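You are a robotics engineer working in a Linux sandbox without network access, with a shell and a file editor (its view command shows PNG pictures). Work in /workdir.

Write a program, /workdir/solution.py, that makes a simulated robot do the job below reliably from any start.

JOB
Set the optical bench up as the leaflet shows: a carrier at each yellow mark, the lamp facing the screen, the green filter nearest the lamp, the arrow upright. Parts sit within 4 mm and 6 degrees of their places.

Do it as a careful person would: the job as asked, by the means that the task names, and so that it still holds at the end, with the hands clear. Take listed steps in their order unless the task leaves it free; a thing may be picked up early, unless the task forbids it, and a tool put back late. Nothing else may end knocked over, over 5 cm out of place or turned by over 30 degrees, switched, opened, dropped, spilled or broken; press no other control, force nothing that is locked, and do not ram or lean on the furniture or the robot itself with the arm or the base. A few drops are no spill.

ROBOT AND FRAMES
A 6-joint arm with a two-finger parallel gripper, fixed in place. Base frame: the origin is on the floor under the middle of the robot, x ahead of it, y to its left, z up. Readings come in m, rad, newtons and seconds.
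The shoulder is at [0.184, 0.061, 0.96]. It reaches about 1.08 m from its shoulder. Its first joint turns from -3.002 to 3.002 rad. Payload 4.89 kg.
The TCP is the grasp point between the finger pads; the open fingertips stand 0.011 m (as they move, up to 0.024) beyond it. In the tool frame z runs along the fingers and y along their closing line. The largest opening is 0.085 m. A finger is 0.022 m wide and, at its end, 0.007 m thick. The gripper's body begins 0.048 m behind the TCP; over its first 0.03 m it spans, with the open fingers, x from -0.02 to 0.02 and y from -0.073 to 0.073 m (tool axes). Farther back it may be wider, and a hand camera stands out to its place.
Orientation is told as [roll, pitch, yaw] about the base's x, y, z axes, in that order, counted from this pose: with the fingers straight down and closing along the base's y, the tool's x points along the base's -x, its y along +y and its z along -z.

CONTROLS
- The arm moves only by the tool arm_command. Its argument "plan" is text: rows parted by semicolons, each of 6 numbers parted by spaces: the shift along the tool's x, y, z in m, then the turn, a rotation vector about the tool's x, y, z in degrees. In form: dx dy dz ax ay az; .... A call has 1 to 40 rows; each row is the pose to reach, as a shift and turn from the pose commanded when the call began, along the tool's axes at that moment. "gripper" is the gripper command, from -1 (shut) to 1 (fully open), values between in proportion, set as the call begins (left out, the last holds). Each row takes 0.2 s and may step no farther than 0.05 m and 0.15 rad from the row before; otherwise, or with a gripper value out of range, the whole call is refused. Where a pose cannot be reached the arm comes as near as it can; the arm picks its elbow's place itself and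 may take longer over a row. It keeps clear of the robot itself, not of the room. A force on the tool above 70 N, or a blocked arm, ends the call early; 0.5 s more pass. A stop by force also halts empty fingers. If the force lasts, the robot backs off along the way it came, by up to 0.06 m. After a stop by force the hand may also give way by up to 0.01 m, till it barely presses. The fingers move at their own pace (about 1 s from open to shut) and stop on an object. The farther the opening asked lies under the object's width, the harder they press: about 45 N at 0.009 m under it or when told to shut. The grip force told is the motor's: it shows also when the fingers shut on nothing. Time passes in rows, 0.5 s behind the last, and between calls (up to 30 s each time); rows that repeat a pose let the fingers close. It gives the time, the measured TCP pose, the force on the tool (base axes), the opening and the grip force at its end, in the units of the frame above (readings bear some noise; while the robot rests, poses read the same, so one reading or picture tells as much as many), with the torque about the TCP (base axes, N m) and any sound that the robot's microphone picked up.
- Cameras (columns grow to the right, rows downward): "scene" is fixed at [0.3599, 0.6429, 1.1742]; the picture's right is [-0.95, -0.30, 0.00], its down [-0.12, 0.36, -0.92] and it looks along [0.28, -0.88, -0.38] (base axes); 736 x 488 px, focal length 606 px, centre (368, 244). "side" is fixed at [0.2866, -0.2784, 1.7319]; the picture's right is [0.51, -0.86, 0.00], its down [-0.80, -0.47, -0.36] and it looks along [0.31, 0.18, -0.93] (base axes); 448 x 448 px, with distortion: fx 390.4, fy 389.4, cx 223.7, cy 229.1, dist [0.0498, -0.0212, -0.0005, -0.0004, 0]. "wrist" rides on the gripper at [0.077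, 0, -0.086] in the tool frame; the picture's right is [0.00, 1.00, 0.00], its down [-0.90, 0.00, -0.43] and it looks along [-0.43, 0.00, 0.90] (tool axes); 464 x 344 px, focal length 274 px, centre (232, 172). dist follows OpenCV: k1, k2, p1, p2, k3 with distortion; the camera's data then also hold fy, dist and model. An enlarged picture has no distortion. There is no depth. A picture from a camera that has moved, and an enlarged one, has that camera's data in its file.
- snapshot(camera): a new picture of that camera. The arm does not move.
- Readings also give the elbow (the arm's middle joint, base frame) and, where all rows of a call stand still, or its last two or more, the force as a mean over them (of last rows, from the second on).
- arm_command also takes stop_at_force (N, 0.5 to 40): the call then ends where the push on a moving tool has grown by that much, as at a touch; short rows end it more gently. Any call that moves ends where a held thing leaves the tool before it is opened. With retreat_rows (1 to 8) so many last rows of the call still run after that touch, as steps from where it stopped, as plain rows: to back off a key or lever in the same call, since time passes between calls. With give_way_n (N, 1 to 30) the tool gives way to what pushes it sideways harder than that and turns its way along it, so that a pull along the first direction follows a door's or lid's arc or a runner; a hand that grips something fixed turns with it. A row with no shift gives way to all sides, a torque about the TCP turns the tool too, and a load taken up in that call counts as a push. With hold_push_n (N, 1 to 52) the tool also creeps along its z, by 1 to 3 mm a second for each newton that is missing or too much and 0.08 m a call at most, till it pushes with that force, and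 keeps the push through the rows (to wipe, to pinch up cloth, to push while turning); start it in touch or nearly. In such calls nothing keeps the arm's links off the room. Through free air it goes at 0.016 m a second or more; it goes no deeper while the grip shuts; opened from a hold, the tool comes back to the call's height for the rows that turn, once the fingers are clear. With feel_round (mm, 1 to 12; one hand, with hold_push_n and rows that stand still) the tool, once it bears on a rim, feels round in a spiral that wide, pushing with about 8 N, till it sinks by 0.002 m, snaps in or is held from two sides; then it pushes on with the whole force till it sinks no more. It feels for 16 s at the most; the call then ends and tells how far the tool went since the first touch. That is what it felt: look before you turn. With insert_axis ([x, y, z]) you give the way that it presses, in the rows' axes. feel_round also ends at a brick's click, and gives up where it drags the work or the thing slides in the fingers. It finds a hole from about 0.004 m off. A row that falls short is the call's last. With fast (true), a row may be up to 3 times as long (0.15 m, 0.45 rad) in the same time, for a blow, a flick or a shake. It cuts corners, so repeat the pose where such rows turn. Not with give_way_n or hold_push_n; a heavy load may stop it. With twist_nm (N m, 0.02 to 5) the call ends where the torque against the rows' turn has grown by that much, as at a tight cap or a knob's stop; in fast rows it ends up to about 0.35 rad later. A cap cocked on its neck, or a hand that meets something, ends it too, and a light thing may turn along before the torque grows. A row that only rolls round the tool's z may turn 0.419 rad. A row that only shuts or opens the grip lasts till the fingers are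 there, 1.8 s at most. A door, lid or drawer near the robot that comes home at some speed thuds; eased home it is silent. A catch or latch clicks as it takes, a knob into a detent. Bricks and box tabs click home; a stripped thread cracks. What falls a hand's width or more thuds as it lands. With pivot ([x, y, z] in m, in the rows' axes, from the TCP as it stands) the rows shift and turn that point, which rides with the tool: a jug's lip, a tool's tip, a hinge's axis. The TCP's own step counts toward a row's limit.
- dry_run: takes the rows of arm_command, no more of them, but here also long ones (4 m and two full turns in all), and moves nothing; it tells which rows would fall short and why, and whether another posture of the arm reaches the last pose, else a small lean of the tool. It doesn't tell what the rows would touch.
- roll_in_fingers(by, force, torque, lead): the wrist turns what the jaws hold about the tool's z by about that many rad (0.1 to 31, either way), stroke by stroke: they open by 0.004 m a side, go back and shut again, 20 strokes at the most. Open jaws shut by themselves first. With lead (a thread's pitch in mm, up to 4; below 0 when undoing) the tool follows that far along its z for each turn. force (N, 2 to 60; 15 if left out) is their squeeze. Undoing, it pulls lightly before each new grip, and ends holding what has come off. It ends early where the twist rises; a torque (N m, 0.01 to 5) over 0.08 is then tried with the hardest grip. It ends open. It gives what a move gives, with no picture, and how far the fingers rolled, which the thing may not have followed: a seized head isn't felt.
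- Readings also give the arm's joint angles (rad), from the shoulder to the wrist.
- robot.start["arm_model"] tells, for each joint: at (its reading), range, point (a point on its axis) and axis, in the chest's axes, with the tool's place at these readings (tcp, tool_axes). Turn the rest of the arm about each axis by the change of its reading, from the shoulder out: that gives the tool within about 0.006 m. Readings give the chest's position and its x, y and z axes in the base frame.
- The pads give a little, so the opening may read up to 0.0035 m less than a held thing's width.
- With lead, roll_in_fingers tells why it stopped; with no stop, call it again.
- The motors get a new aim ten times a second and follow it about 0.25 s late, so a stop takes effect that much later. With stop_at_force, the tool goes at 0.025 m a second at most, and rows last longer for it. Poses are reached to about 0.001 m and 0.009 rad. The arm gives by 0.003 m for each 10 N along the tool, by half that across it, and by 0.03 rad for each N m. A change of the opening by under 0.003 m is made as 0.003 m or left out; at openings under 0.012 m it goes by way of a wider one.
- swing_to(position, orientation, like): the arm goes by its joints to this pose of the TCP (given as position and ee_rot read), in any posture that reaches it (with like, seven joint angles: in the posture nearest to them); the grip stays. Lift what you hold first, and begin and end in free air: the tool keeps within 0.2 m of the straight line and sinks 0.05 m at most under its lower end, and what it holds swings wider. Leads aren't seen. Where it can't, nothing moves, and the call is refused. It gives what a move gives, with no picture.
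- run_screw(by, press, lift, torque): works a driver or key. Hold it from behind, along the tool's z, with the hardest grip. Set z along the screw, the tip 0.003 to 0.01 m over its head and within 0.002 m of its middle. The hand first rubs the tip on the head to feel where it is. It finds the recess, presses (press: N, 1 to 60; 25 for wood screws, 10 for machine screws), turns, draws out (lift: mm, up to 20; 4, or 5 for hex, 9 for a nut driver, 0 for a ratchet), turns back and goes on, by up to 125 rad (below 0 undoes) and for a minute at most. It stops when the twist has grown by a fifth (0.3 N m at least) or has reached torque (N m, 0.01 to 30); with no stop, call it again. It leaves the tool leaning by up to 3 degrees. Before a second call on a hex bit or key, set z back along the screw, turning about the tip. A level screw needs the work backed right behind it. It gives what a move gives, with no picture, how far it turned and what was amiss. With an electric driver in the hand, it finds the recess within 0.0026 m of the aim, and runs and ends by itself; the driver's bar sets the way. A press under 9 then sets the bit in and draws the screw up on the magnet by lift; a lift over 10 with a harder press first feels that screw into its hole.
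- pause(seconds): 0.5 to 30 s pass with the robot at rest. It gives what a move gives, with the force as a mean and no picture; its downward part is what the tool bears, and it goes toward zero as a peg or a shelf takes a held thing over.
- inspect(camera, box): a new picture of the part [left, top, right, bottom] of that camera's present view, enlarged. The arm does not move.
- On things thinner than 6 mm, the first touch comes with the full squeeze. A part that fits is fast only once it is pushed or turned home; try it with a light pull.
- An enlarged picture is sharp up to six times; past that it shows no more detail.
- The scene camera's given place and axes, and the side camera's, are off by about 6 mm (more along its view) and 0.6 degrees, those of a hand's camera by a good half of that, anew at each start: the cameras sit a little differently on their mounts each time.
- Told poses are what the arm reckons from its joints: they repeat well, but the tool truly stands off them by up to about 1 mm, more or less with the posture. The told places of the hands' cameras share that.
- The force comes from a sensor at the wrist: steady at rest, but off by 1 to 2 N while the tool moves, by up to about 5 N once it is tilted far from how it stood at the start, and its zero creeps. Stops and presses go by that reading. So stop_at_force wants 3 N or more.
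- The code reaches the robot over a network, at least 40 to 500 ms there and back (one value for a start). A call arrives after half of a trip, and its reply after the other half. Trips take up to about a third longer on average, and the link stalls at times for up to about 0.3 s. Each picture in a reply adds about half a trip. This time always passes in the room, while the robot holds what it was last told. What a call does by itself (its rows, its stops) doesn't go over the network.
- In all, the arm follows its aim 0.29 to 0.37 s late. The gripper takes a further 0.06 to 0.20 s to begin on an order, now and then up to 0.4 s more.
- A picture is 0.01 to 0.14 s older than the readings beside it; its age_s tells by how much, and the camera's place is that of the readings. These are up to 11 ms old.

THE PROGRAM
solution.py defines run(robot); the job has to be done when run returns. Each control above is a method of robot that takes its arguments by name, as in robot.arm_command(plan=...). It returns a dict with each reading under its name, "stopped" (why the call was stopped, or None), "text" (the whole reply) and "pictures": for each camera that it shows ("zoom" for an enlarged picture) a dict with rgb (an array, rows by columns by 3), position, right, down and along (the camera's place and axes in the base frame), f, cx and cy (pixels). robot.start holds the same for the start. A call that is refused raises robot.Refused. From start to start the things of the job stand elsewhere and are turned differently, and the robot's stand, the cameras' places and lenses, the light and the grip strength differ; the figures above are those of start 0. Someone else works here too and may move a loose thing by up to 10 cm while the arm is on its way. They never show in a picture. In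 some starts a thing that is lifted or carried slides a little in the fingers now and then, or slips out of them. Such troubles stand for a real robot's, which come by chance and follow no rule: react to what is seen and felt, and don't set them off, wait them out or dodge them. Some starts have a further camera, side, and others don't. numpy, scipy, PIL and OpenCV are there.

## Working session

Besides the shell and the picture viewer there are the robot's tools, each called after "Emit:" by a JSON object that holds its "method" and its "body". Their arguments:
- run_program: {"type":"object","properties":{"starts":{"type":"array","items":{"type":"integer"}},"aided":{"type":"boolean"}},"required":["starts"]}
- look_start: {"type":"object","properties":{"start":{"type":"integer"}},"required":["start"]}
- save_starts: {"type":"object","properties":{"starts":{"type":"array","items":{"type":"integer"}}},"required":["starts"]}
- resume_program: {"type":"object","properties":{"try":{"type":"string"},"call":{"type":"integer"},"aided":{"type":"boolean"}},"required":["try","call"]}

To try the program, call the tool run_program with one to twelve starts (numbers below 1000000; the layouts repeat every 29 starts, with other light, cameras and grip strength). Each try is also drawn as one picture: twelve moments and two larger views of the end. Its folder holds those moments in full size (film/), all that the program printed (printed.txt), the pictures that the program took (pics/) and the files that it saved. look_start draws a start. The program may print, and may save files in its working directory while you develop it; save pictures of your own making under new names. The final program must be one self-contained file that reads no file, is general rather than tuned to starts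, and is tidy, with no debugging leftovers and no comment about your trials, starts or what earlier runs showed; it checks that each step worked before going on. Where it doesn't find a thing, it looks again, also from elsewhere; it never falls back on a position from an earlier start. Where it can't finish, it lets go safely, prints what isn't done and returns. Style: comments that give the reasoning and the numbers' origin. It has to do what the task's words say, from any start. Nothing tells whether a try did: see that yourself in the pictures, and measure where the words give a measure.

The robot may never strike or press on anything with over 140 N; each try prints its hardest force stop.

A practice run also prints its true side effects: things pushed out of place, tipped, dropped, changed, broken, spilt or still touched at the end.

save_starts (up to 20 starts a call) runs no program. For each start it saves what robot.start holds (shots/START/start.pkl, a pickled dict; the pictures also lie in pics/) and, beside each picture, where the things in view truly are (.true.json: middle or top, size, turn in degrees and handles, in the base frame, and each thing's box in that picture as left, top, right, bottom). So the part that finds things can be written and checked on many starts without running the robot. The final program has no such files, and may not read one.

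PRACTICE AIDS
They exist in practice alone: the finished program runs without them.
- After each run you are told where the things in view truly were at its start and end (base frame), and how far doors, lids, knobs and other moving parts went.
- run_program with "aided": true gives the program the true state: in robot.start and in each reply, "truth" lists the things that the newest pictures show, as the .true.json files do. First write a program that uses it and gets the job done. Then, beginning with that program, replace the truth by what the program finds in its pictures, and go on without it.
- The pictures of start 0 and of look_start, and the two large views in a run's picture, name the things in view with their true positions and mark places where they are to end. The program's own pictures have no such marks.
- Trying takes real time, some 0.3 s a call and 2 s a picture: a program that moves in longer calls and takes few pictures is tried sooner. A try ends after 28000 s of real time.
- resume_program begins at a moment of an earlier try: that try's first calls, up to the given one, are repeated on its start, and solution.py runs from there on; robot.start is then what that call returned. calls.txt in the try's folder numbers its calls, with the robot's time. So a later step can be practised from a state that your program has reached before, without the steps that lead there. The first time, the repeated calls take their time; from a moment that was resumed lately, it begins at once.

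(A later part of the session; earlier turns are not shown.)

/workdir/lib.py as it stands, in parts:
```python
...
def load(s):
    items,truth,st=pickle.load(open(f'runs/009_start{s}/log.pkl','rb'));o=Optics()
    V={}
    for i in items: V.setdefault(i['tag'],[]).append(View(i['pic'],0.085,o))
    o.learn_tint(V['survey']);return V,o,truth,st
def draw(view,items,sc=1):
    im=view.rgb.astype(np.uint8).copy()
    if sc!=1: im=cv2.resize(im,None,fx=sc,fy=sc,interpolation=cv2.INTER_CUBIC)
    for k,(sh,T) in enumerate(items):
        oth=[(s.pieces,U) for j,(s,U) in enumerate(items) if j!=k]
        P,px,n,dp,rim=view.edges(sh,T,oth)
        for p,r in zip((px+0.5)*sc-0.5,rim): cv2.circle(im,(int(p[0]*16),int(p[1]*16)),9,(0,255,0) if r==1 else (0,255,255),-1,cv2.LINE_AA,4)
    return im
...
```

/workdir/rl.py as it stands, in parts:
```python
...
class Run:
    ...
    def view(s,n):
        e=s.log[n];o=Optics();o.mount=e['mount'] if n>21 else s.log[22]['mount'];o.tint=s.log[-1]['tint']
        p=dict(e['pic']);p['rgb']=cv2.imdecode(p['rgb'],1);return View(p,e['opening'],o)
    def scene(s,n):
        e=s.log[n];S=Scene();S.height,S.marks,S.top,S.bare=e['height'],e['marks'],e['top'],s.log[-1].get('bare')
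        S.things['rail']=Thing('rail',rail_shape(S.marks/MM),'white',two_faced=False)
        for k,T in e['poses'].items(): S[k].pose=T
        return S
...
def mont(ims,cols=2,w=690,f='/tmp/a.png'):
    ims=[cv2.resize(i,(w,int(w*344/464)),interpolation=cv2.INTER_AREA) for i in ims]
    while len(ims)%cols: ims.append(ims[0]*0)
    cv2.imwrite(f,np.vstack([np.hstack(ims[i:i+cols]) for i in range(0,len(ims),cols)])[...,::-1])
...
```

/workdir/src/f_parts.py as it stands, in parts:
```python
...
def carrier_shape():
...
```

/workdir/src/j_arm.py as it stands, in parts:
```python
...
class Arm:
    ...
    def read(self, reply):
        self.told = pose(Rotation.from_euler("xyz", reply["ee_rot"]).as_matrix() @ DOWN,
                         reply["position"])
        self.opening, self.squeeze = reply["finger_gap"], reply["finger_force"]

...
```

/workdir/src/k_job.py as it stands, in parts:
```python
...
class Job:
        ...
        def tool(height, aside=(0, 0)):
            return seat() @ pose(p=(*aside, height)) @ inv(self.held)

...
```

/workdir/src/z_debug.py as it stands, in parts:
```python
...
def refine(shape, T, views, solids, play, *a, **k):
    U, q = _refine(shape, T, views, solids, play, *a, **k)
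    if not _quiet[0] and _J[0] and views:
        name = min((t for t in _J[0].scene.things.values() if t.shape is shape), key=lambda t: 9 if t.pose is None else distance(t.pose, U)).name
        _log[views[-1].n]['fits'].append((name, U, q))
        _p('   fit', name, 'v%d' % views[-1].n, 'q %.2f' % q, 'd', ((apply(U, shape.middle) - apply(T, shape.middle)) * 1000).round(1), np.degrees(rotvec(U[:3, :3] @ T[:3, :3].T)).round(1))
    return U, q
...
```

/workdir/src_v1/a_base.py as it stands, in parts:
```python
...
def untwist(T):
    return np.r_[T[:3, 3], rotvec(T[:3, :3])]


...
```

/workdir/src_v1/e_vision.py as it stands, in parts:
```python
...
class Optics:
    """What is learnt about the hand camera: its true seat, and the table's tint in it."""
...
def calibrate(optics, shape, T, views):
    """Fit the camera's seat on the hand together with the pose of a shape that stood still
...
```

```bash
cd /workdir && rm -rf runs/012_start*/pics runs/010_start0/pics; for s in 0 3 6 7 9 10 11; do grep -h "mount\|fit rail" runs/012_start$s/printed.txt | head -5 | cut -c1-130; grep -h "held v" runs/012_start$s/printed.txt | head -2; echo; done; python3 - <<'EOF'
exec(open('/workdir/rl.py').read().split("if __name__")[0])
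ims=[]
for d in ('012_start7','012_start9'):
    R=Run(d);n=[e['n'] for e in R.log if len(e['fits'])>1 and e['fits'][1][0]=='rail'][0];S=R.scene(n);v=R.view(n)
    print(v.rgb.shape)
    ims.append(draw(v,[(S['rail'].shape,S['rail'].pose),(carrier_shape(),R.log[n]['fits'][0][1])]))
    ims.append(draw(R.view(17),[(S['rail'].shape,S['rail'].pose)]))
mont(ims)
EOF
```

```text
  48.4|  41    fit rail v14 q 0.47 d [ 1.4 -2.  -6.4] [ 0.   0.  -0.1]
 100.7| 108 mount [-2.8  1.2 -3.6  0.2  6.2  4.7] marks [-199.5  -119.75  -39.5    30.5   180.5 ] h 0.7405
 270.9| 120    fit rail v49 q 0.79 d [-0.3  0.  -0. ] [-0. -0.  0.]
 274.1| 121    fit rail v50 q 0.77 d [-0.5  0.1 -0. ] [-0. -0.  0.]
 333.3| 124    fit rail v60 q 0.78 d [-0.3 -0.3 -0. ] [-0. -0.  0.]
 264.9| 120    held v48 q 0.86 [ 0.7 -0.4 -0.1] [ 0.2 -0.   0.2] 
 270.9| 120    held v49 q 0.85 [ 0.7 -0.5 -0.1] [ 0.1 -0.1  0.2] 

  42.0|   5    fit rail v14 q 0.49 d [ 1.5 -0.8 -8. ] [0.2 0.  0.1]
  64.9| 110 mount [ 1.8  3.4  5.7  2.8  4.1 -0.3] marks [-200.   -120.    -39.75   30.    180.  ] h 0.7404
 134.3| 112    fit rail v27 q 0.79 d [ 0.  -0.4  0. ] [-0.  0. -0.]
 138.6| 112    fit rail v28 q 0.82 d [ 0.2 -0.4 -0. ] [-0.  0. -0.]
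 195.8| 116    fit rail v38 q 0.82 d [ 0.2 -0.6  0. ] [-0.  0. -0.]
 125.5| 111    held v26 q 0.86 [-0.1  0.2  0.4] [ 0.1 -0.4  0.1] 
 134.3| 112    held v27 q 0.88 [-0.2  0.3  0.4] [ 0.1 -0.2  0. ] 

  52.3|  46    fit rail v14 q 0.56 d [ 1.3 -0.1 -6.5] [ 0.1 -0.   0. ]
  75.7| 121 mount [-0.  -2.4 -6.5 -4.8  2.   1.8] marks [-200.   -120.    -40.     30.25  180.  ] h 0.7408
 145.8| 123    fit rail v27 q 0.85 d [-0.5  0.6  0.1] [0. 0. 0.]
 149.6| 124    fit rail v28 q 0.86 d [-0.3  0.5  0.1] [0. 0. 0.]
 210.1| 127    fit rail v38 q 0.67 d [-0.7  0.1 -0.1] [-0. -0.  0.]
 136.6| 123    held v26 q 0.84 [-0.3 -0.2  0.3] [ 0.3 -0.4  0.1] 
 145.8| 123    held v27 q 0.83 [-0.6 -0.3  0.2] [ 0.2 -0.1 -0.1] 

  46.5|  41    fit rail v14 q 0.52 d [ 1.8 -0.9 -7.2] [-0.1 -0.  -0.1]
 100.1| 111 mount [ 2.5 -2.1 -1.2  4.  -0.  -4.2] marks [-199.   -119.25  -39.75   30.    180.  ] h 0.7405
 164.3| 114    fit rail v27 q 0.24 d [ 0.9  0.3 -0. ] [-0.  0. -0.]
 215.5| 117    fit rail v35 q 0.24 d [ 0.9  0.2 -0. ] [-0.  0. -0.]
 336.1| 129    fit rail v59 q 0.23 d [ 1.1  0.1 -0.2] [ 0. -0. -0.]
 157.5| 113    held v26 q 0.81 [-0.5  1.6 -0.1] [-0.6 -0.4  0. ] 
 164.3| 114    held v27 q 0.84 [-0.7  1.6 -0.1] [-0.5 -0.2  0.1] 

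  40.1|   5    fit rail v14 q 0.35 d [ 3.2  0.6 -9.3] [0.1 0.  0.3]
  61.9| 113 mount [ 4.4 -0.8  6.5 -1.   4.2 -2.8] marks [-231.   -152.25  -72.25   -2.5   146.75] h 0.7405
 124.4| 116    fit rail v27 q 0.22 d [ 1.2  0.2 -0.1] [-0. -0. -0.]
 172.1| 119    fit rail v35 q 0.21 d [ 1.3  0.2 -0.1] [-0. -0. -0.]
 219.5| 121    fit rail v43 q 0.22 d [ 1.3  0.1 -0.1] [-0. -0. -0.]
 119.0| 115    held v26 q 0.83 [ 0.  -0.2  0.1] [ 0.6 -0.5 -0.1] 
 124.4| 116    held v27 q 0.86 [ 0.1 -0.2  0.1] [ 0.5 -0.5 -0.2] 

  43.7|   5    fit rail v14 q 0.36 d [ 3.1 -0.9 -9.5] [ 0.1 -0.  -0.1]
  67.2| 113 mount [ 2.8 -1.3  3.3  5.4 -4.1  5.6] marks [-173.25  -93.    -13.     57.    207.  ] h 0.7404
 133.5| 116    fit rail v27 q 0.80 d [ 0.3  0.  -0. ] [-0. -0. -0.]
 136.7| 117    fit rail v28 q 0.81 d [ 0.3 -0.2 -0. ] [-0.  0. -0.]
 194.1| 120    fit rail v38 q 0.76 d [ 0.3  0.3 -0. ] [-0. -0. -0.]
 128.5| 115    held v26 q 0.89 [0.2 0.1 0.2] [ 0.1 -0.3 -0.1] 
 133.5| 116    held v27 q 0.88 [0.2 0.1 0.2] [ 0.1 -0.3 -0.1] 

  39.8|  44    fit rail v14 q 0.52 d [ 2.5 -0.6 -8.1] [0.  0.  0.1]
  89.2| 107 mount [ 1.7 -0.2 -2.7  5.8  2.7  0.3] marks [-200.   -120.    -40.     30.25  180.25] h 0.7405
 152.8| 110    fit rail v27 q 0.80 d [ 0.8 -0.8  0. ] [ 0.  0. -0.]
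 155.6| 111    fit rail v28 q 0.80 d [ 0.7 -0.8  0. ] [ 0.  0. -0.]
 206.5| 114    fit rail v38 q 0.70 d [ 0.6  0.1 -0. ] [-0.  0. -0.]
 145.8| 110    held v26 q 0.89 [ 0.5  0.7 -0.5] [-0.2 -0.1 -0.3] 
 152.8| 110    held v27 q 0.87 [ 0.5  0.7 -0.4] [-0.2 -0.2 -0.3] 

(344, 464, 3)
(344, 464, 3)
```

View /tmp/a.png

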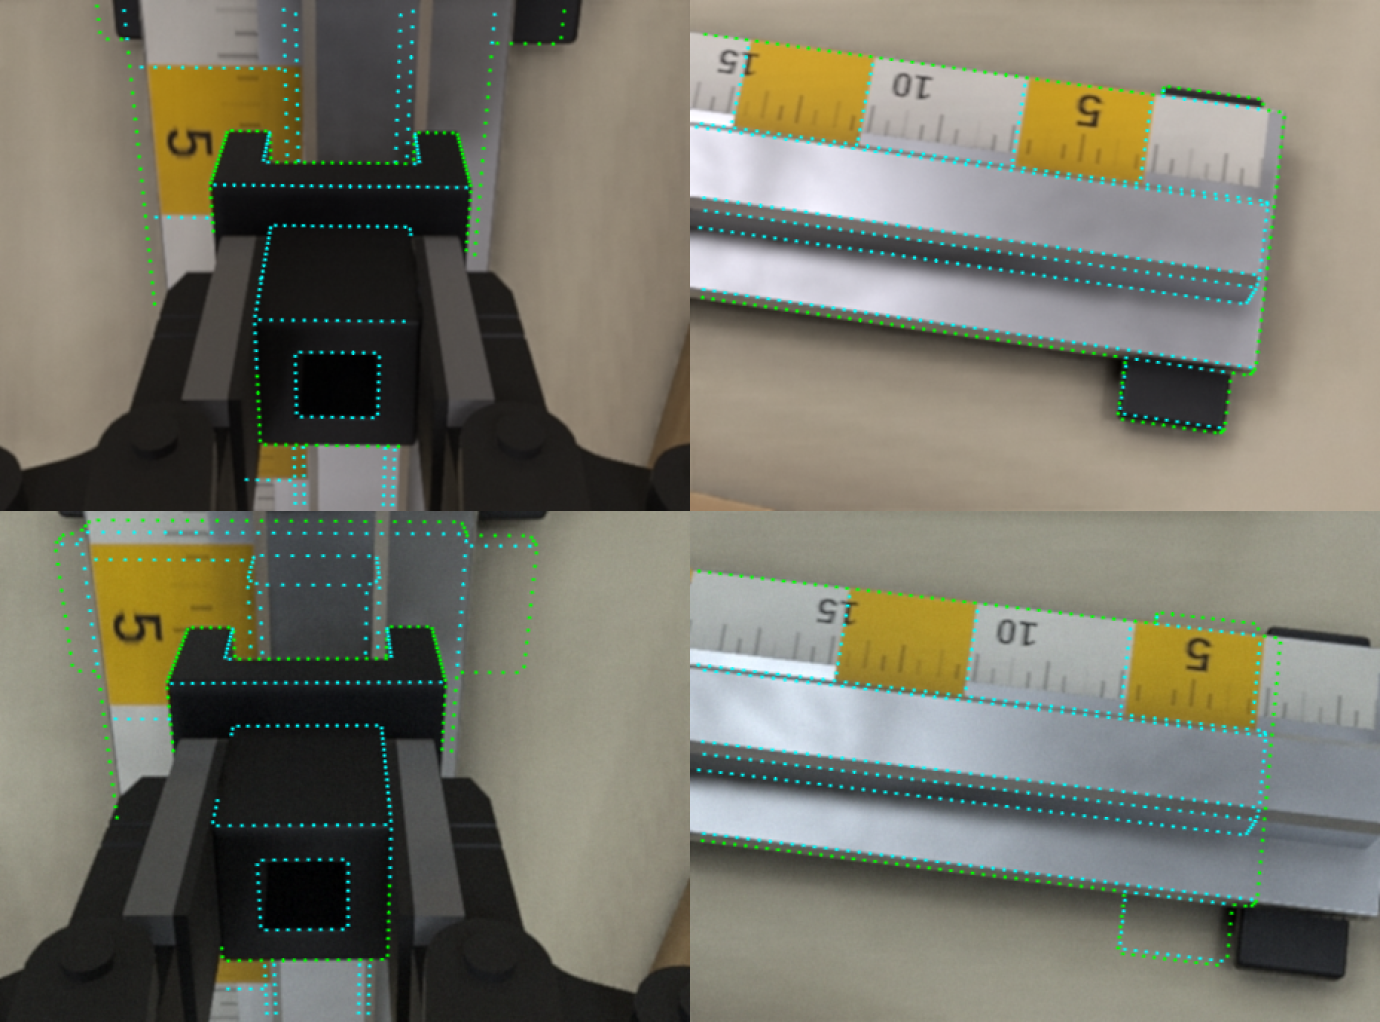

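```bash
cd /workdir && python3 - <<'EOF'
import pickle,glob
# shrink logs: keep first 420 pictures
for d in glob.glob('runs/012_start*/log.pkl'):
    L=pickle.load(open(d,'rb'))
    if len(L)>620:
        last=L[-1];L=L[:620]+[last];pickle.dump(L,open(d,'wb'))
EOF
cat > t15.py <<'EOF'
exec(open('rl.py').read().split("if __name__")[0])
for d in sys.argv[1:]:
    R=Run('012_start'+d+'/') if 0 else Run('runs/012_start'+d);S=R.scene(22);o=Optics();o.tint=R.log[-1]['tint'];o.mount=R.log[22]['mount'].copy()
    def V(ns):
        vs=[R.view(n) for n in ns]
        for v in vs: v.optics=o
        return vs
    print(d,'run',untwist(o.mount)*1000)
    # carriers: close-ups plus pick views
    for e in [e for e in R.log[:70] if e['fits'] and e['fits'][0][0].startswith('carrier') and len(R.log[e['n']+1]['fits'])==1 and len(R.log[e['n']+2]['fits'])==1 and not R.log[e['n']-1]['fits']][:3]:
        n=e['n'];o.mount=R.log[22]['mount'].copy();vs=V(range(n-2,n+3))
        calibrate(o,carrier_shape(),e['fits'][0][1],vs);print('  carrier',n,untwist(o.mount)*1000,[round(np.degrees(np.arctan2(v.tool[1,1],v.tool[0,1]))) for v in vs])
    o.mount=R.log[22]['mount'].copy();vs=V(range(1,21));T=calibrate(o,S['rail'].shape,S['rail'].pose,vs);print('  again',untwist(o.mount)*1000,[round(np.degrees(np.arctan2(v.tool[1,1],v.tool[0,1]))) for v in vs[14:]])
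    print('  q',[round(refine(S['rail'].shape,T,[v],[],(.01,)*6,blurs=(.3,))[1],2) for v in vs])
EOF
python3 t15.py 7 0 11 3
```

```text
7 run [ 2.5499 -2.0661 -1.2247  4.0188 -0.0282 -4.1587]
  carrier 23 [ 1.4838 -1.6667 -1.2768  4.662  -1.9526 -3.2664] [50, 62, 83, 96, 95]
  carrier 31 [ -0.0397  -3.3179  -1.9141  -5.6049   5.102  -10.4422] [74, 62, 41, 95, 95]
  carrier 55 [-0.0955 -0.4887 -1.9739  3.598   0.6834  3.6025] [80, 91, 68, 67, 67]
  again [ 2.572  -2.0898 -1.2219  4.0395 -0.0639 -4.1519] [82, 93, 96, 99, 110, 96]
  q [0.4, 0.49, 0.5, 0.5, 0.44, 0.38, 0.39, 0.55, 0.75, 0.73, 0.69, 0.67, 0.59, 0.37, 0.38, 0.74, 0.74, 0.73, 0.72, 0.6]
0 run [-2.7512  1.2126 -3.5987  0.2197  6.1811  4.7131]
  carrier 23 [-1.5315 -0.0334 -3.1645 -4.4208  2.9331  3.5913] [75, 63, 87, -15, -15]
  carrier 45 [-2.0818  0.1706 -3.173  -3.2398  5.0711  2.3001] [75, 96, 63, -15, -15]
  carrier 56 [-3.1062  1.8876 -3.2813  5.3589  8.7413  3.9136] [58, 64, 64, -31, -31]
  again [-2.5706  1.0957 -3.2549  0.3202  5.8624  4.6114] [81, 95, 90, 94, 98, 101]
  q [0.49, 0.54, 0.53, 0.54, 0.46, 0.41, 0.41, 0.6, 0.71, 0.8, 0.74, 0.77, 0.72, 0.55, 0.39, 0.7, 0.62, 0.71, 0.71, 0.8]
11 run [ 1.6722 -0.242  -2.6623  5.8194  2.6755  0.3401]
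  carrier 23 [ 1.3351  0.1922 -2.2435  9.5617  5.6146 -5.7214] [74, 67, 74, 130, 129]
  carrier 34 [ 0.6447 -1.1852 -2.5989  1.9896  4.309  -1.8346] [59, 65, 65, 70, 70]
  carrier 45 [ 1.1738  0.1625 -2.5998  8.9993  3.3927  0.7241] [59, 66, 59, 96, 96]
  again [ 1.6721 -0.242  -2.6624  5.8193  2.676   0.3401] [87, 90, 94, 98, 93, 107]
  q [0.52, 0.56, 0.54, 0.53, 0.47, 0.46, 0.49, 0.58, 0.74, 0.84, 0.81, 0.79, 0.77, 0.6, 0.79, 0.7, 0.76, 0.75, 0.78, 0.7]
3 run [ 1.7647  3.4187  5.732   2.8021  4.1173 -0.3117]
  carrier 23 [ 2.2193  5.8044  5.9632  4.2434  0.0527 -4.91  ] [66, 76, 98, 61, 61]
  carrier 34 [1.9822 3.6346 5.8142 2.3355 3.0967 1.6205] [62, 69, 62, 94, 94]
  carrier 45 [ 2.0633  2.832   5.5404 -1.151   3.45    2.1691] [46, 53, 53, 14, 14]
  again [ 1.7666  3.4338  5.9039  2.7627  4.0223 -0.205 ] [81, 92, 94, 97, 108, 94]
  q [0.54, 0.6, 0.61, 0.61, 0.54, 0.53, 0.49, 0.64, 0.82, 0.8, 0.62, 0.59, 0.66, 0.5, 0.62, 0.85, 0.79, 0.87, 0.72, 0.75]
```

```bash
cd /workdir; ls; wc -l src/*; cat mk.sh; df -h . | tail -1; free -m; nproc
```

```text
W0.pkl
W1.pkl
__pycache__
chk.py
dims.py
dv.py
ed.py
lay.py
lib.py
lib0.py
m1.py
m2.py
m3.py
mk.sh
mont.py
pics
rl.py
runs
shots
solution.py
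src
src_v1
st.sh
start0
t1.py
t10.py
t11.py
t12.py
t13.py
t14.py
t15.py
t2.py
t3.py
t4.py
t5.py
t6.py
t7.py
t8.py
t9.py
    74 src/a_base.py
   171 src/b_shape.py
    49 src/c_hand.py
    67 src/d_kin.py
   214 src/e_vision.py
   206 src/f_parts.py
   157 src/g_search.py
   234 src/h_scene.py
   271 src/i_plan.py
    84 src/j_arm.py
   344 src/k_job.py
    45 src/x_explore.py
    78 src/z_debug.py
  1994 total
#!/bin/bash
# mk.sh [final]
cd /workdir
if [ "$1" = final ]; then cat src/[a-w]_*.py > solution.py; else cat src/[a-w]_*.py src/z_debug.py > solution.py; fi
python3 -m py_compile solution.py && wc -l solution.py
/dev/vda        252G  2.6G   79G   4% /
               total        used        free      shared  buff/cache   available
Mem:            3984         357        2848          13        1013        3627
Swap:              0           0           0
2
```

```bash
cd /workdir; cat src/a_base.py src/b_shape.py src/c_hand.py src/d_kin.py
```

```text
import functools
import itertools

import cv2
import numpy as np
from scipy import ndimage
from scipy.spatial import ConvexHull, KDTree
from scipy.spatial.transform import Rotation

MM = 0.001
X, Y, Z = np.eye(3)
# The tool's axes at ee_rot = 0: fingers straight down, closing along the base's y.
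DOWN = np.diag([-1.0, 1.0, -1.0])


# ---------------------------------------------------------------- poses (4 x 4 matrices)

def pose(R=None, p=(0, 0, 0)):
    T = np.eye(4)
    if R is not None:
        T[:3, :3] = R
    T[:3, 3] = p
    return T


def inv(T):
    return pose(T[:3, :3].T, -T[:3, :3].T @ T[:3, 3])


def apply(T, points):
    return points @ T[:3, :3].T + T[:3, 3]


def shifted(T, by):
    """T moved by a vector given in the base frame."""
    return pose(T[:3, :3], T[:3, 3] + by)


def turn(axis, degrees):
    return Rotation.from_rotvec(np.radians(degrees) * np.asarray(axis, float)).as_matrix()


def rotvec(R):
    return Rotation.from_matrix(R).as_rotvec()


def angle(A, B):
    """Degrees between the orientations of two poses."""
    return np.degrees(np.arccos(np.clip((np.sum(A[:3, :3] * B[:3, :3]) - 1) / 2, -1, 1)))


def distance(A, B):
    return np.linalg.norm(A[:3, 3] - B[:3, 3])


def unit(v):
    return v / np.maximum(np.linalg.norm(v, axis=-1, keepdims=True), 1e-12)


def twist(v):
    """The pose of a six-vector: shift, then rotation vector."""
    return pose(Rotation.from_rotvec(v[3:]).as_matrix(), v[:3])


def untwist(T):
    return np.r_[T[:3, 3], rotvec(T[:3, :3])]


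def line(A, B, step, step_degrees=7.0):
    """Evenly spaced poses on the straight way from A (left out) to B."""
    n = int(max(1, np.ceil(distance(A, B) / step - 1e-6), np.ceil(angle(A, B) / step_degrees)))
    whole = untwist(inv(A) @ B)
    return [A @ twist(whole * i / n) for i in range(1, n + 1)]


# ---------------------------------------------------------------- solid shapes

class Piece:
    """A convex solid of one colour, given by its corners in mm."""

    def __init__(self, corners, colour=None):
        self.corners = np.asarray(corners, float) * MM
        self.colour = colour
        self.middle = (self.corners.min(0) + self.corners.max(0)) / 2
        self.radius = np.linalg.norm(self.corners - self.middle, axis=1).max()
        self.hull = ConvexHull(self.corners)
        planes = self.hull.equations
        self.planes = planes[np.unique(planes.round(5) + 0.0, axis=0, return_index=True)[1]]

    def gap(self, points):
        """Distance of points outside the solid (a lower bound); below zero inside."""
        return (points @ self.planes[:, :3].T + self.planes[:, 3]).max(-1)

    def blocks(self, points, eye):
        """Which of the sight lines from the points to the eye pass through the solid."""
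        start = points @ self.planes[:, :3].T + self.planes[:, 3]
        end = self.planes[:, :3] @ eye + self.planes[:, 3]
        with np.errstate(divide="ignore", invalid="ignore"):
            cross = start / (start - end)
        enter = np.where(start > 0, np.where(end > 0, np.inf, cross), 0).max(1)
        leave = np.where((start <= 0) & (end > 0), cross, 1).min(1)
        return enter < leave

    def edges(self):
        """Each edge as its two ends and the normals of its two faces."""
        for i, triangle in enumerate(self.hull.simplices):
            for k, j in enumerate(self.hull.neighbors[i]):
                n1, n2 = self.hull.equations[i, :3], self.hull.equations[j, :3]
                if j > i and n1 @ n2 < 0.9999:
                    a, b = self.corners[np.delete(triangle, k)]
                    yield a, b, n1, n2

    def skin(self, step):
        """Points spread evenly over the faces, with their normals."""
        corners = self.corners[self.hull.simplices]
        sides = corners[:, 1:] - corners[:, :1]
        area = np.linalg.norm(np.cross(sides[:, 0], sides[:, 1]), axis=1) / 2
        k = np.arange(int(area.sum() / step**2) + 1) + 0.5
        face = np.searchsorted(np.cumsum(area), k / len(k) * area.sum())
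        uv = np.outer(k, [0.7549, 0.5698]) % 1      # a low-discrepancy sequence
        uv = np.where(uv.sum(1, keepdims=True) > 1, 1 - uv, uv)
        points = corners[face, 0] + np.einsum("nk,nkd->nd", uv, sides[face])
        return points, self.hull.equations[face, :3]


def block(x, y, z, colour=None):
    """A box; each extent is (from, to), or one number for a half width."""
    spans = [(-s, s) if np.isscalar(s) else s for s in (x, y, z)]
    return Piece(list(itertools.product(*spans)), colour)


def circle(radius, y, height, n=36):
    """Corners of a polygon round an axis along y, sized to straddle the true circle."""
    a = np.arange(n) * 2 * np.pi / n
    r = radius * 2 / (1 + np.cos(np.pi / n))
    return np.column_stack([r * np.cos(a), np.full(n, y), height + r * np.sin(a)])


def drum(profile, height, colour=None):
    """A round solid along y from its (radius, y) profile."""
    return Piece(np.vstack([circle(r, y, height) for r, y in profile]), colour)


def outline(points, normal, closed=True):
    """Lines that are drawn or cut on a face: corners in mm, and the face's normal."""
    points = np.asarray(points, float) * MM
    ends = np.roll(points, -1, 0)
    return [(a, b, normal) for a, b in zip(points, ends)][:None if closed else -1]


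class Shape:
    """Convex pieces and drawn lines, sampled once for the camera and for collision tests.
    `paint` may change the pieces' colours point by point."""

    def __init__(self, pieces, lines=(), paint=None, step=1.5 * MM):
        self.pieces = pieces
        self.corners = np.vstack([p.corners for p in pieces])
        self.planes = np.vstack([p.planes for p in pieces])
        self.splits = np.cumsum([len(p.planes) for p in pieces])[:-1]
        self.low, self.high = self.corners.min(0), self.corners.max(0)
        self.middle = (self.low + self.high) / 2
        self.radius = np.linalg.norm(self.corners - self.middle, axis=1).max()
        edges = [e for p in pieces for e in p.edges()] + [(a, b, n, n) for a, b, n in lines]
        rows = []
        for a, b, n1, n2 in edges:
            n = int(np.ceil(np.linalg.norm(b - a) / step))
            rows += [(a + (b - a) * (i + 0.5) / n, unit(b - a), n1, n2) for i in range(n)]
        points, along, n1, n2 = np.array(rows).transpose(1, 0, 2)
        bend = np.sum(n1 * n2, 1)
        drawn = bend > 0.99999
        # Where pieces join, an edge is real only if the solid round it is not flat or whole.
        side = unit(n1 + n2)
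        ring = [points + 0.2 * MM * (np.cos(a) * side + np.sin(a) * np.cross(along, side))
                for a in (np.arange(16) + 0.5) * np.pi / 8]
        filled = sum(self.gap(r) < 0 for r in ring)
        alone = sum((np.sum((r - points) * n1, 1) < 0) & (np.sum((r - points) * n2, 1) < 0)
                    for r in ring)
        keep = drawn | (filled == alone) | ((filled != 8) & (filled != 16))
        self.points, self.along, self.n1, self.n2 = points[keep], along[keep], n1[keep], n2[keep]
        # The facets of a round face show only where they form its outline.
        self.round, self.drawn = (~drawn & (bend > 0.95))[keep], drawn[keep]

        skins = [p.skin(2 * step) for p in pieces]
        points, normals = (np.vstack(s) for s in zip(*skins))
        colours = np.concatenate([[p.colour or ""] * len(s[0]) for p, s in zip(pieces, skins)])
        if paint:
            colours = paint(points / MM, colours)
        keep = self.gap(points + 0.2 * MM * normals) > 0
        self.skin, self.normals, self.colours = points[keep], normals[keep], colours[keep]
        points = np.vstack([self.corners, self.points])
        self.probes = points[np.unique(np.round(points / (2.5 * MM)), axis=0, return_index=True)[1]]

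    def gap(self, points):
        heights = self.planes[:, :3] @ points.T + self.planes[:, 3:]
        return np.min([part.max(0) for part in np.split(heights, self.splits)], axis=0)

    def outward(self, k, to_eye):
        """For edge points on the outline, the way out of the shape as the eye sees it."""
        across = np.cross(self.along[k], to_eye)
        return unit(across * np.sum(across * (self.n1[k] + self.n2[k]), 1, keepdims=True))

    def showing(self, eye):
        """Which edge points show from an eye in the shape's frame, and how sure each is to
        stand out: 1 against the background, 0.5 if drawn, 0.2 between faces of the shape."""
        own = [(self.pieces, np.eye(4))]
        to_eye = unit(eye - self.points)
        front1, front2 = np.sum(to_eye * self.n1, 1) > 0, np.sum(to_eye * self.n2, 1) > 0
        end_on = np.abs(np.sum(to_eye * self.along, 1)) > 0.97
        k = np.flatnonzero(((front1 != front2) | (front1 & ~self.round)) & ~end_on)
        # Starting 0.4 mm along the sight line keeps a face from hiding its own points.
        k = k[~hidden(self.points[k] + 0.4 * MM * to_eye[k], eye, own)]
        sure = np.where(self.drawn[k], 0.5, 0.2)
        rim = (front1 != front2)[k]
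        beside = self.points[k[rim]] + 0.7 * MM * self.outward(k[rim], to_eye[k[rim]])
        sure[rim] = np.where(hidden(eye + 3 * (beside - eye), eye, own), 0.2, 1)
        return k, sure


def hidden(points, eye, solids):
    """Which points the eye cannot see for the solids, a list of (pieces, pose)."""
    out = np.zeros(len(points), bool)
    for pieces, T in solids:
        local, origin = apply(inv(T), points), apply(inv(T), eye)
        rays = unit(local - origin)
        for piece in pieces:
            to = piece.middle - origin
            near = np.flatnonzero(to @ to - (rays @ to)**2 < piece.radius**2)
            if len(near):
                out[near] |= piece.blocks(local[near], origin)
    return out



FAR = 0.025     # gaps wider than this are not worked out


def separation(a, A, b, B):
    """The gap between two shapes at their poses: a's edges against b, b's corners against a."""
    relative, least = inv(B) @ A, FAR
    if np.linalg.norm(apply(relative, a.middle) - b.middle) < a.radius + b.radius + FAR:
        for shape, points in (b, apply(relative, a.probes)), (a, apply(inv(relative), b.corners)):
            points = points[((points > shape.low - FAR) & (points < shape.high + FAR)).all(1)]
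            if len(points):
                least = min(least, shape.gap(points).min())
    return least

# ---------------------------------------------------------------- the hand

# The hand camera in the tool frame, as built; its true seat is measured at each start.
CAMERA = pose(np.column_stack([Y, unit(np.array([-0.9031, 0, -0.4294])),
                               unit(np.array([-0.4294, 0, 0.9031]))]), (0.0768, 0, -0.086))
FULL_OPENING = 0.085


def fingertip(opening):
    """How far the fingertips stand beyond the TCP. The fingers swing on links 57.5 mm long,
    which gives the stated 11 mm when open and 24 mm when shut."""
    return np.sqrt(0.0575**2 - (0.037 - (FULL_OPENING - opening) / 2)**2) - 0.033


@functools.lru_cache(maxsize=None)
def finger_pieces(opening):
    """Pads, finger bones and links at an opening, in the tool frame."""
    y, z = opening / 2 / MM, fingertip(opening) / MM

    def slab(half_width, section, side):
        return Piece([(x, side * a, b) for x in (-half_width, half_width) for a, b in section])

    knuckle = 55.5 + 6.6 * opening / FULL_OPENING, -64 - 24 * opening / FULL_OPENING
    pieces = []
    for side in (1, -1):
        pieces += [
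            slab(11, [(y, z), (y + 7, z), (y + 7, z - 38), (y, z - 38)], side),
            slab(9, [(y + 7, z - 1), (y + 11, z - 3), (y + 14, z - 38), (y + 7, z - 38)], side),
            slab(14, [(y + 1, z - 38), (y + 14, z - 36), (y + 31, z - 47), (y + 30, z - 57),
                      (y + 1, z - 50)], side),
            slab(20, [(y + 1, z - 42), (y + 11, z - 39), (y + 15, z - 48), (20, -82), (6, -76)],
                 side),
            slab(12, [(y + 19, z - 51), (y + 31, z - 47), (knuckle[0] + 11, knuckle[1]),
                      (knuckle[0] - 6, knuckle[1] - 6)], side)]
    return pieces



@functools.lru_cache(maxsize=None)
def hand_shape(opening_mm):
    """The whole hand: fingers, palm, body, wrist, the camera on its stalk, and a cable box."""
    def column(radius, low, high):
        return Piece([(x, y, z) for x, _, y in circle(radius, 0, 0, 12) for z in (low, high)])

    body = [block(20, 40, (-78, -48)), column(42, -150, -72), column(48, -300, -135),
            block((66, 104), 17, (-120, -79)), block((35, 70), 8, (-140, -105)),
            block((-60, -35), 24, (-122, -76))]
    return Shape(finger_pieces(opening_mm * MM) + body, step=4 * MM)

# ---------------------------------------------------------------- the arm's kinematics

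class Kinematics:
    """Closed-form model of the arm (three parallel joints and an offset wrist), with its
    lengths taken from arm_model. Only the posture of the start is used: elbow up."""

    def __init__(self, start):
        model = start["arm_model"]
        real = [i for i, axis in enumerate(model["axis"]) if any(axis)]
        point = np.array(model["point"])[real] + start["chest position"]
        across = np.array(model["axis"][real[1]])
        self.real = real
        self.limits = np.array(model["range"])[real]
        self.base = point[0]
        self.offsets = (point[1:5] - point[0]) @ across
        flat = point - np.outer((point - point[0]) @ across, across)
        self.upper = np.linalg.norm(flat[2] - flat[1])
        self.fore = np.linalg.norm(flat[3] - flat[2])
        self.link = abs((point[5] - point[4]) @ model["axis"][real[4]])
        tcp = np.array(model["tcp"]) + start["chest position"]
        self.hand = (tcp - point[4]) @ model["axis"][real[5]]

    def _plane(self, q1):
        return np.array([np.cos(q1), np.sin(q1), 0]), np.array([-np.sin(q1), np.cos(q1), 0])

    def forward(self, q):
        """The tool's pose, and the elbow and the three corners of the wrist."""
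        out, across = self._plane(q[0])
        pitch = q[1] + q[2] - q[3]
        elbow = self.base + self.upper * (np.sin(q[1]) * out + np.cos(q[1]) * Z)
        first = elbow + self.fore * (np.sin(q[1] + q[2]) * out + np.cos(q[1] + q[2]) * Z)
        second = first + self.offsets[3] * across
        link = np.cos(pitch) * out - np.sin(pitch) * Z
        third = second + self.link * link
        z = (-np.cos(pitch) * Z - np.sin(pitch) * out) * np.sin(q[4]) + across * np.cos(q[4])
        x = -link * np.cos(q[5]) - np.cross(z, link) * np.sin(q[5])
        tool = pose(np.column_stack([x, np.cross(z, x), z]), third + self.hand * z)
        return tool, np.array([elbow, first, second, third])

    def inverse(self, T, spare=1.0):
        """Joint angles for a tool pose, or None. It keeps `spare` times 8 mm from full stretch
        and 0.06 rad from the joints' ends, and some 20 degrees from the wrist's singular line."""
        x, z = T[:3, 0], T[:3, 2]
        wrist = T[:3, 3] - self.hand * z - self.base
        radius = np.hypot(wrist[0], wrist[1])
        if radius < 2 * self.offsets[3]:
            return None
        q1 = np.arctan2(wrist[1], wrist[0]) - np.arcsin(self.offsets[3] / radius)
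        out, across = self._plane(q1)
        if abs(z @ across) > np.cos(np.radians(15 + 5 * spare)):
            return None
        pitch = np.arctan2(-z @ out, -z[2])
        a = wrist @ out - self.link * np.cos(pitch)
        b = wrist[2] + self.link * np.sin(pitch)
        span = np.hypot(a, b)
        if not 0.25 < span < self.upper + self.fore - 0.008 * spare:
            return None
        q3 = np.arccos((span**2 - self.upper**2 - self.fore**2) / (2 * self.upper * self.fore))
        q2 = np.arctan2(a, b) - np.arctan2(self.fore * np.sin(q3),
                                           self.upper + self.fore * np.cos(q3))
        link = np.cos(pitch) * out - np.sin(pitch) * Z
        q6 = np.arctan2(-x @ np.cross(z, link), -x @ link)
        q = np.array([q1, q2, q3, q2 + q3 - pitch, np.arccos(z @ across), q6])
        inside = (q > self.limits[:, 0] + 0.06 * spare) & (q < self.limits[:, 1] - 0.06 * spare)
        return q if inside.all() else None
```

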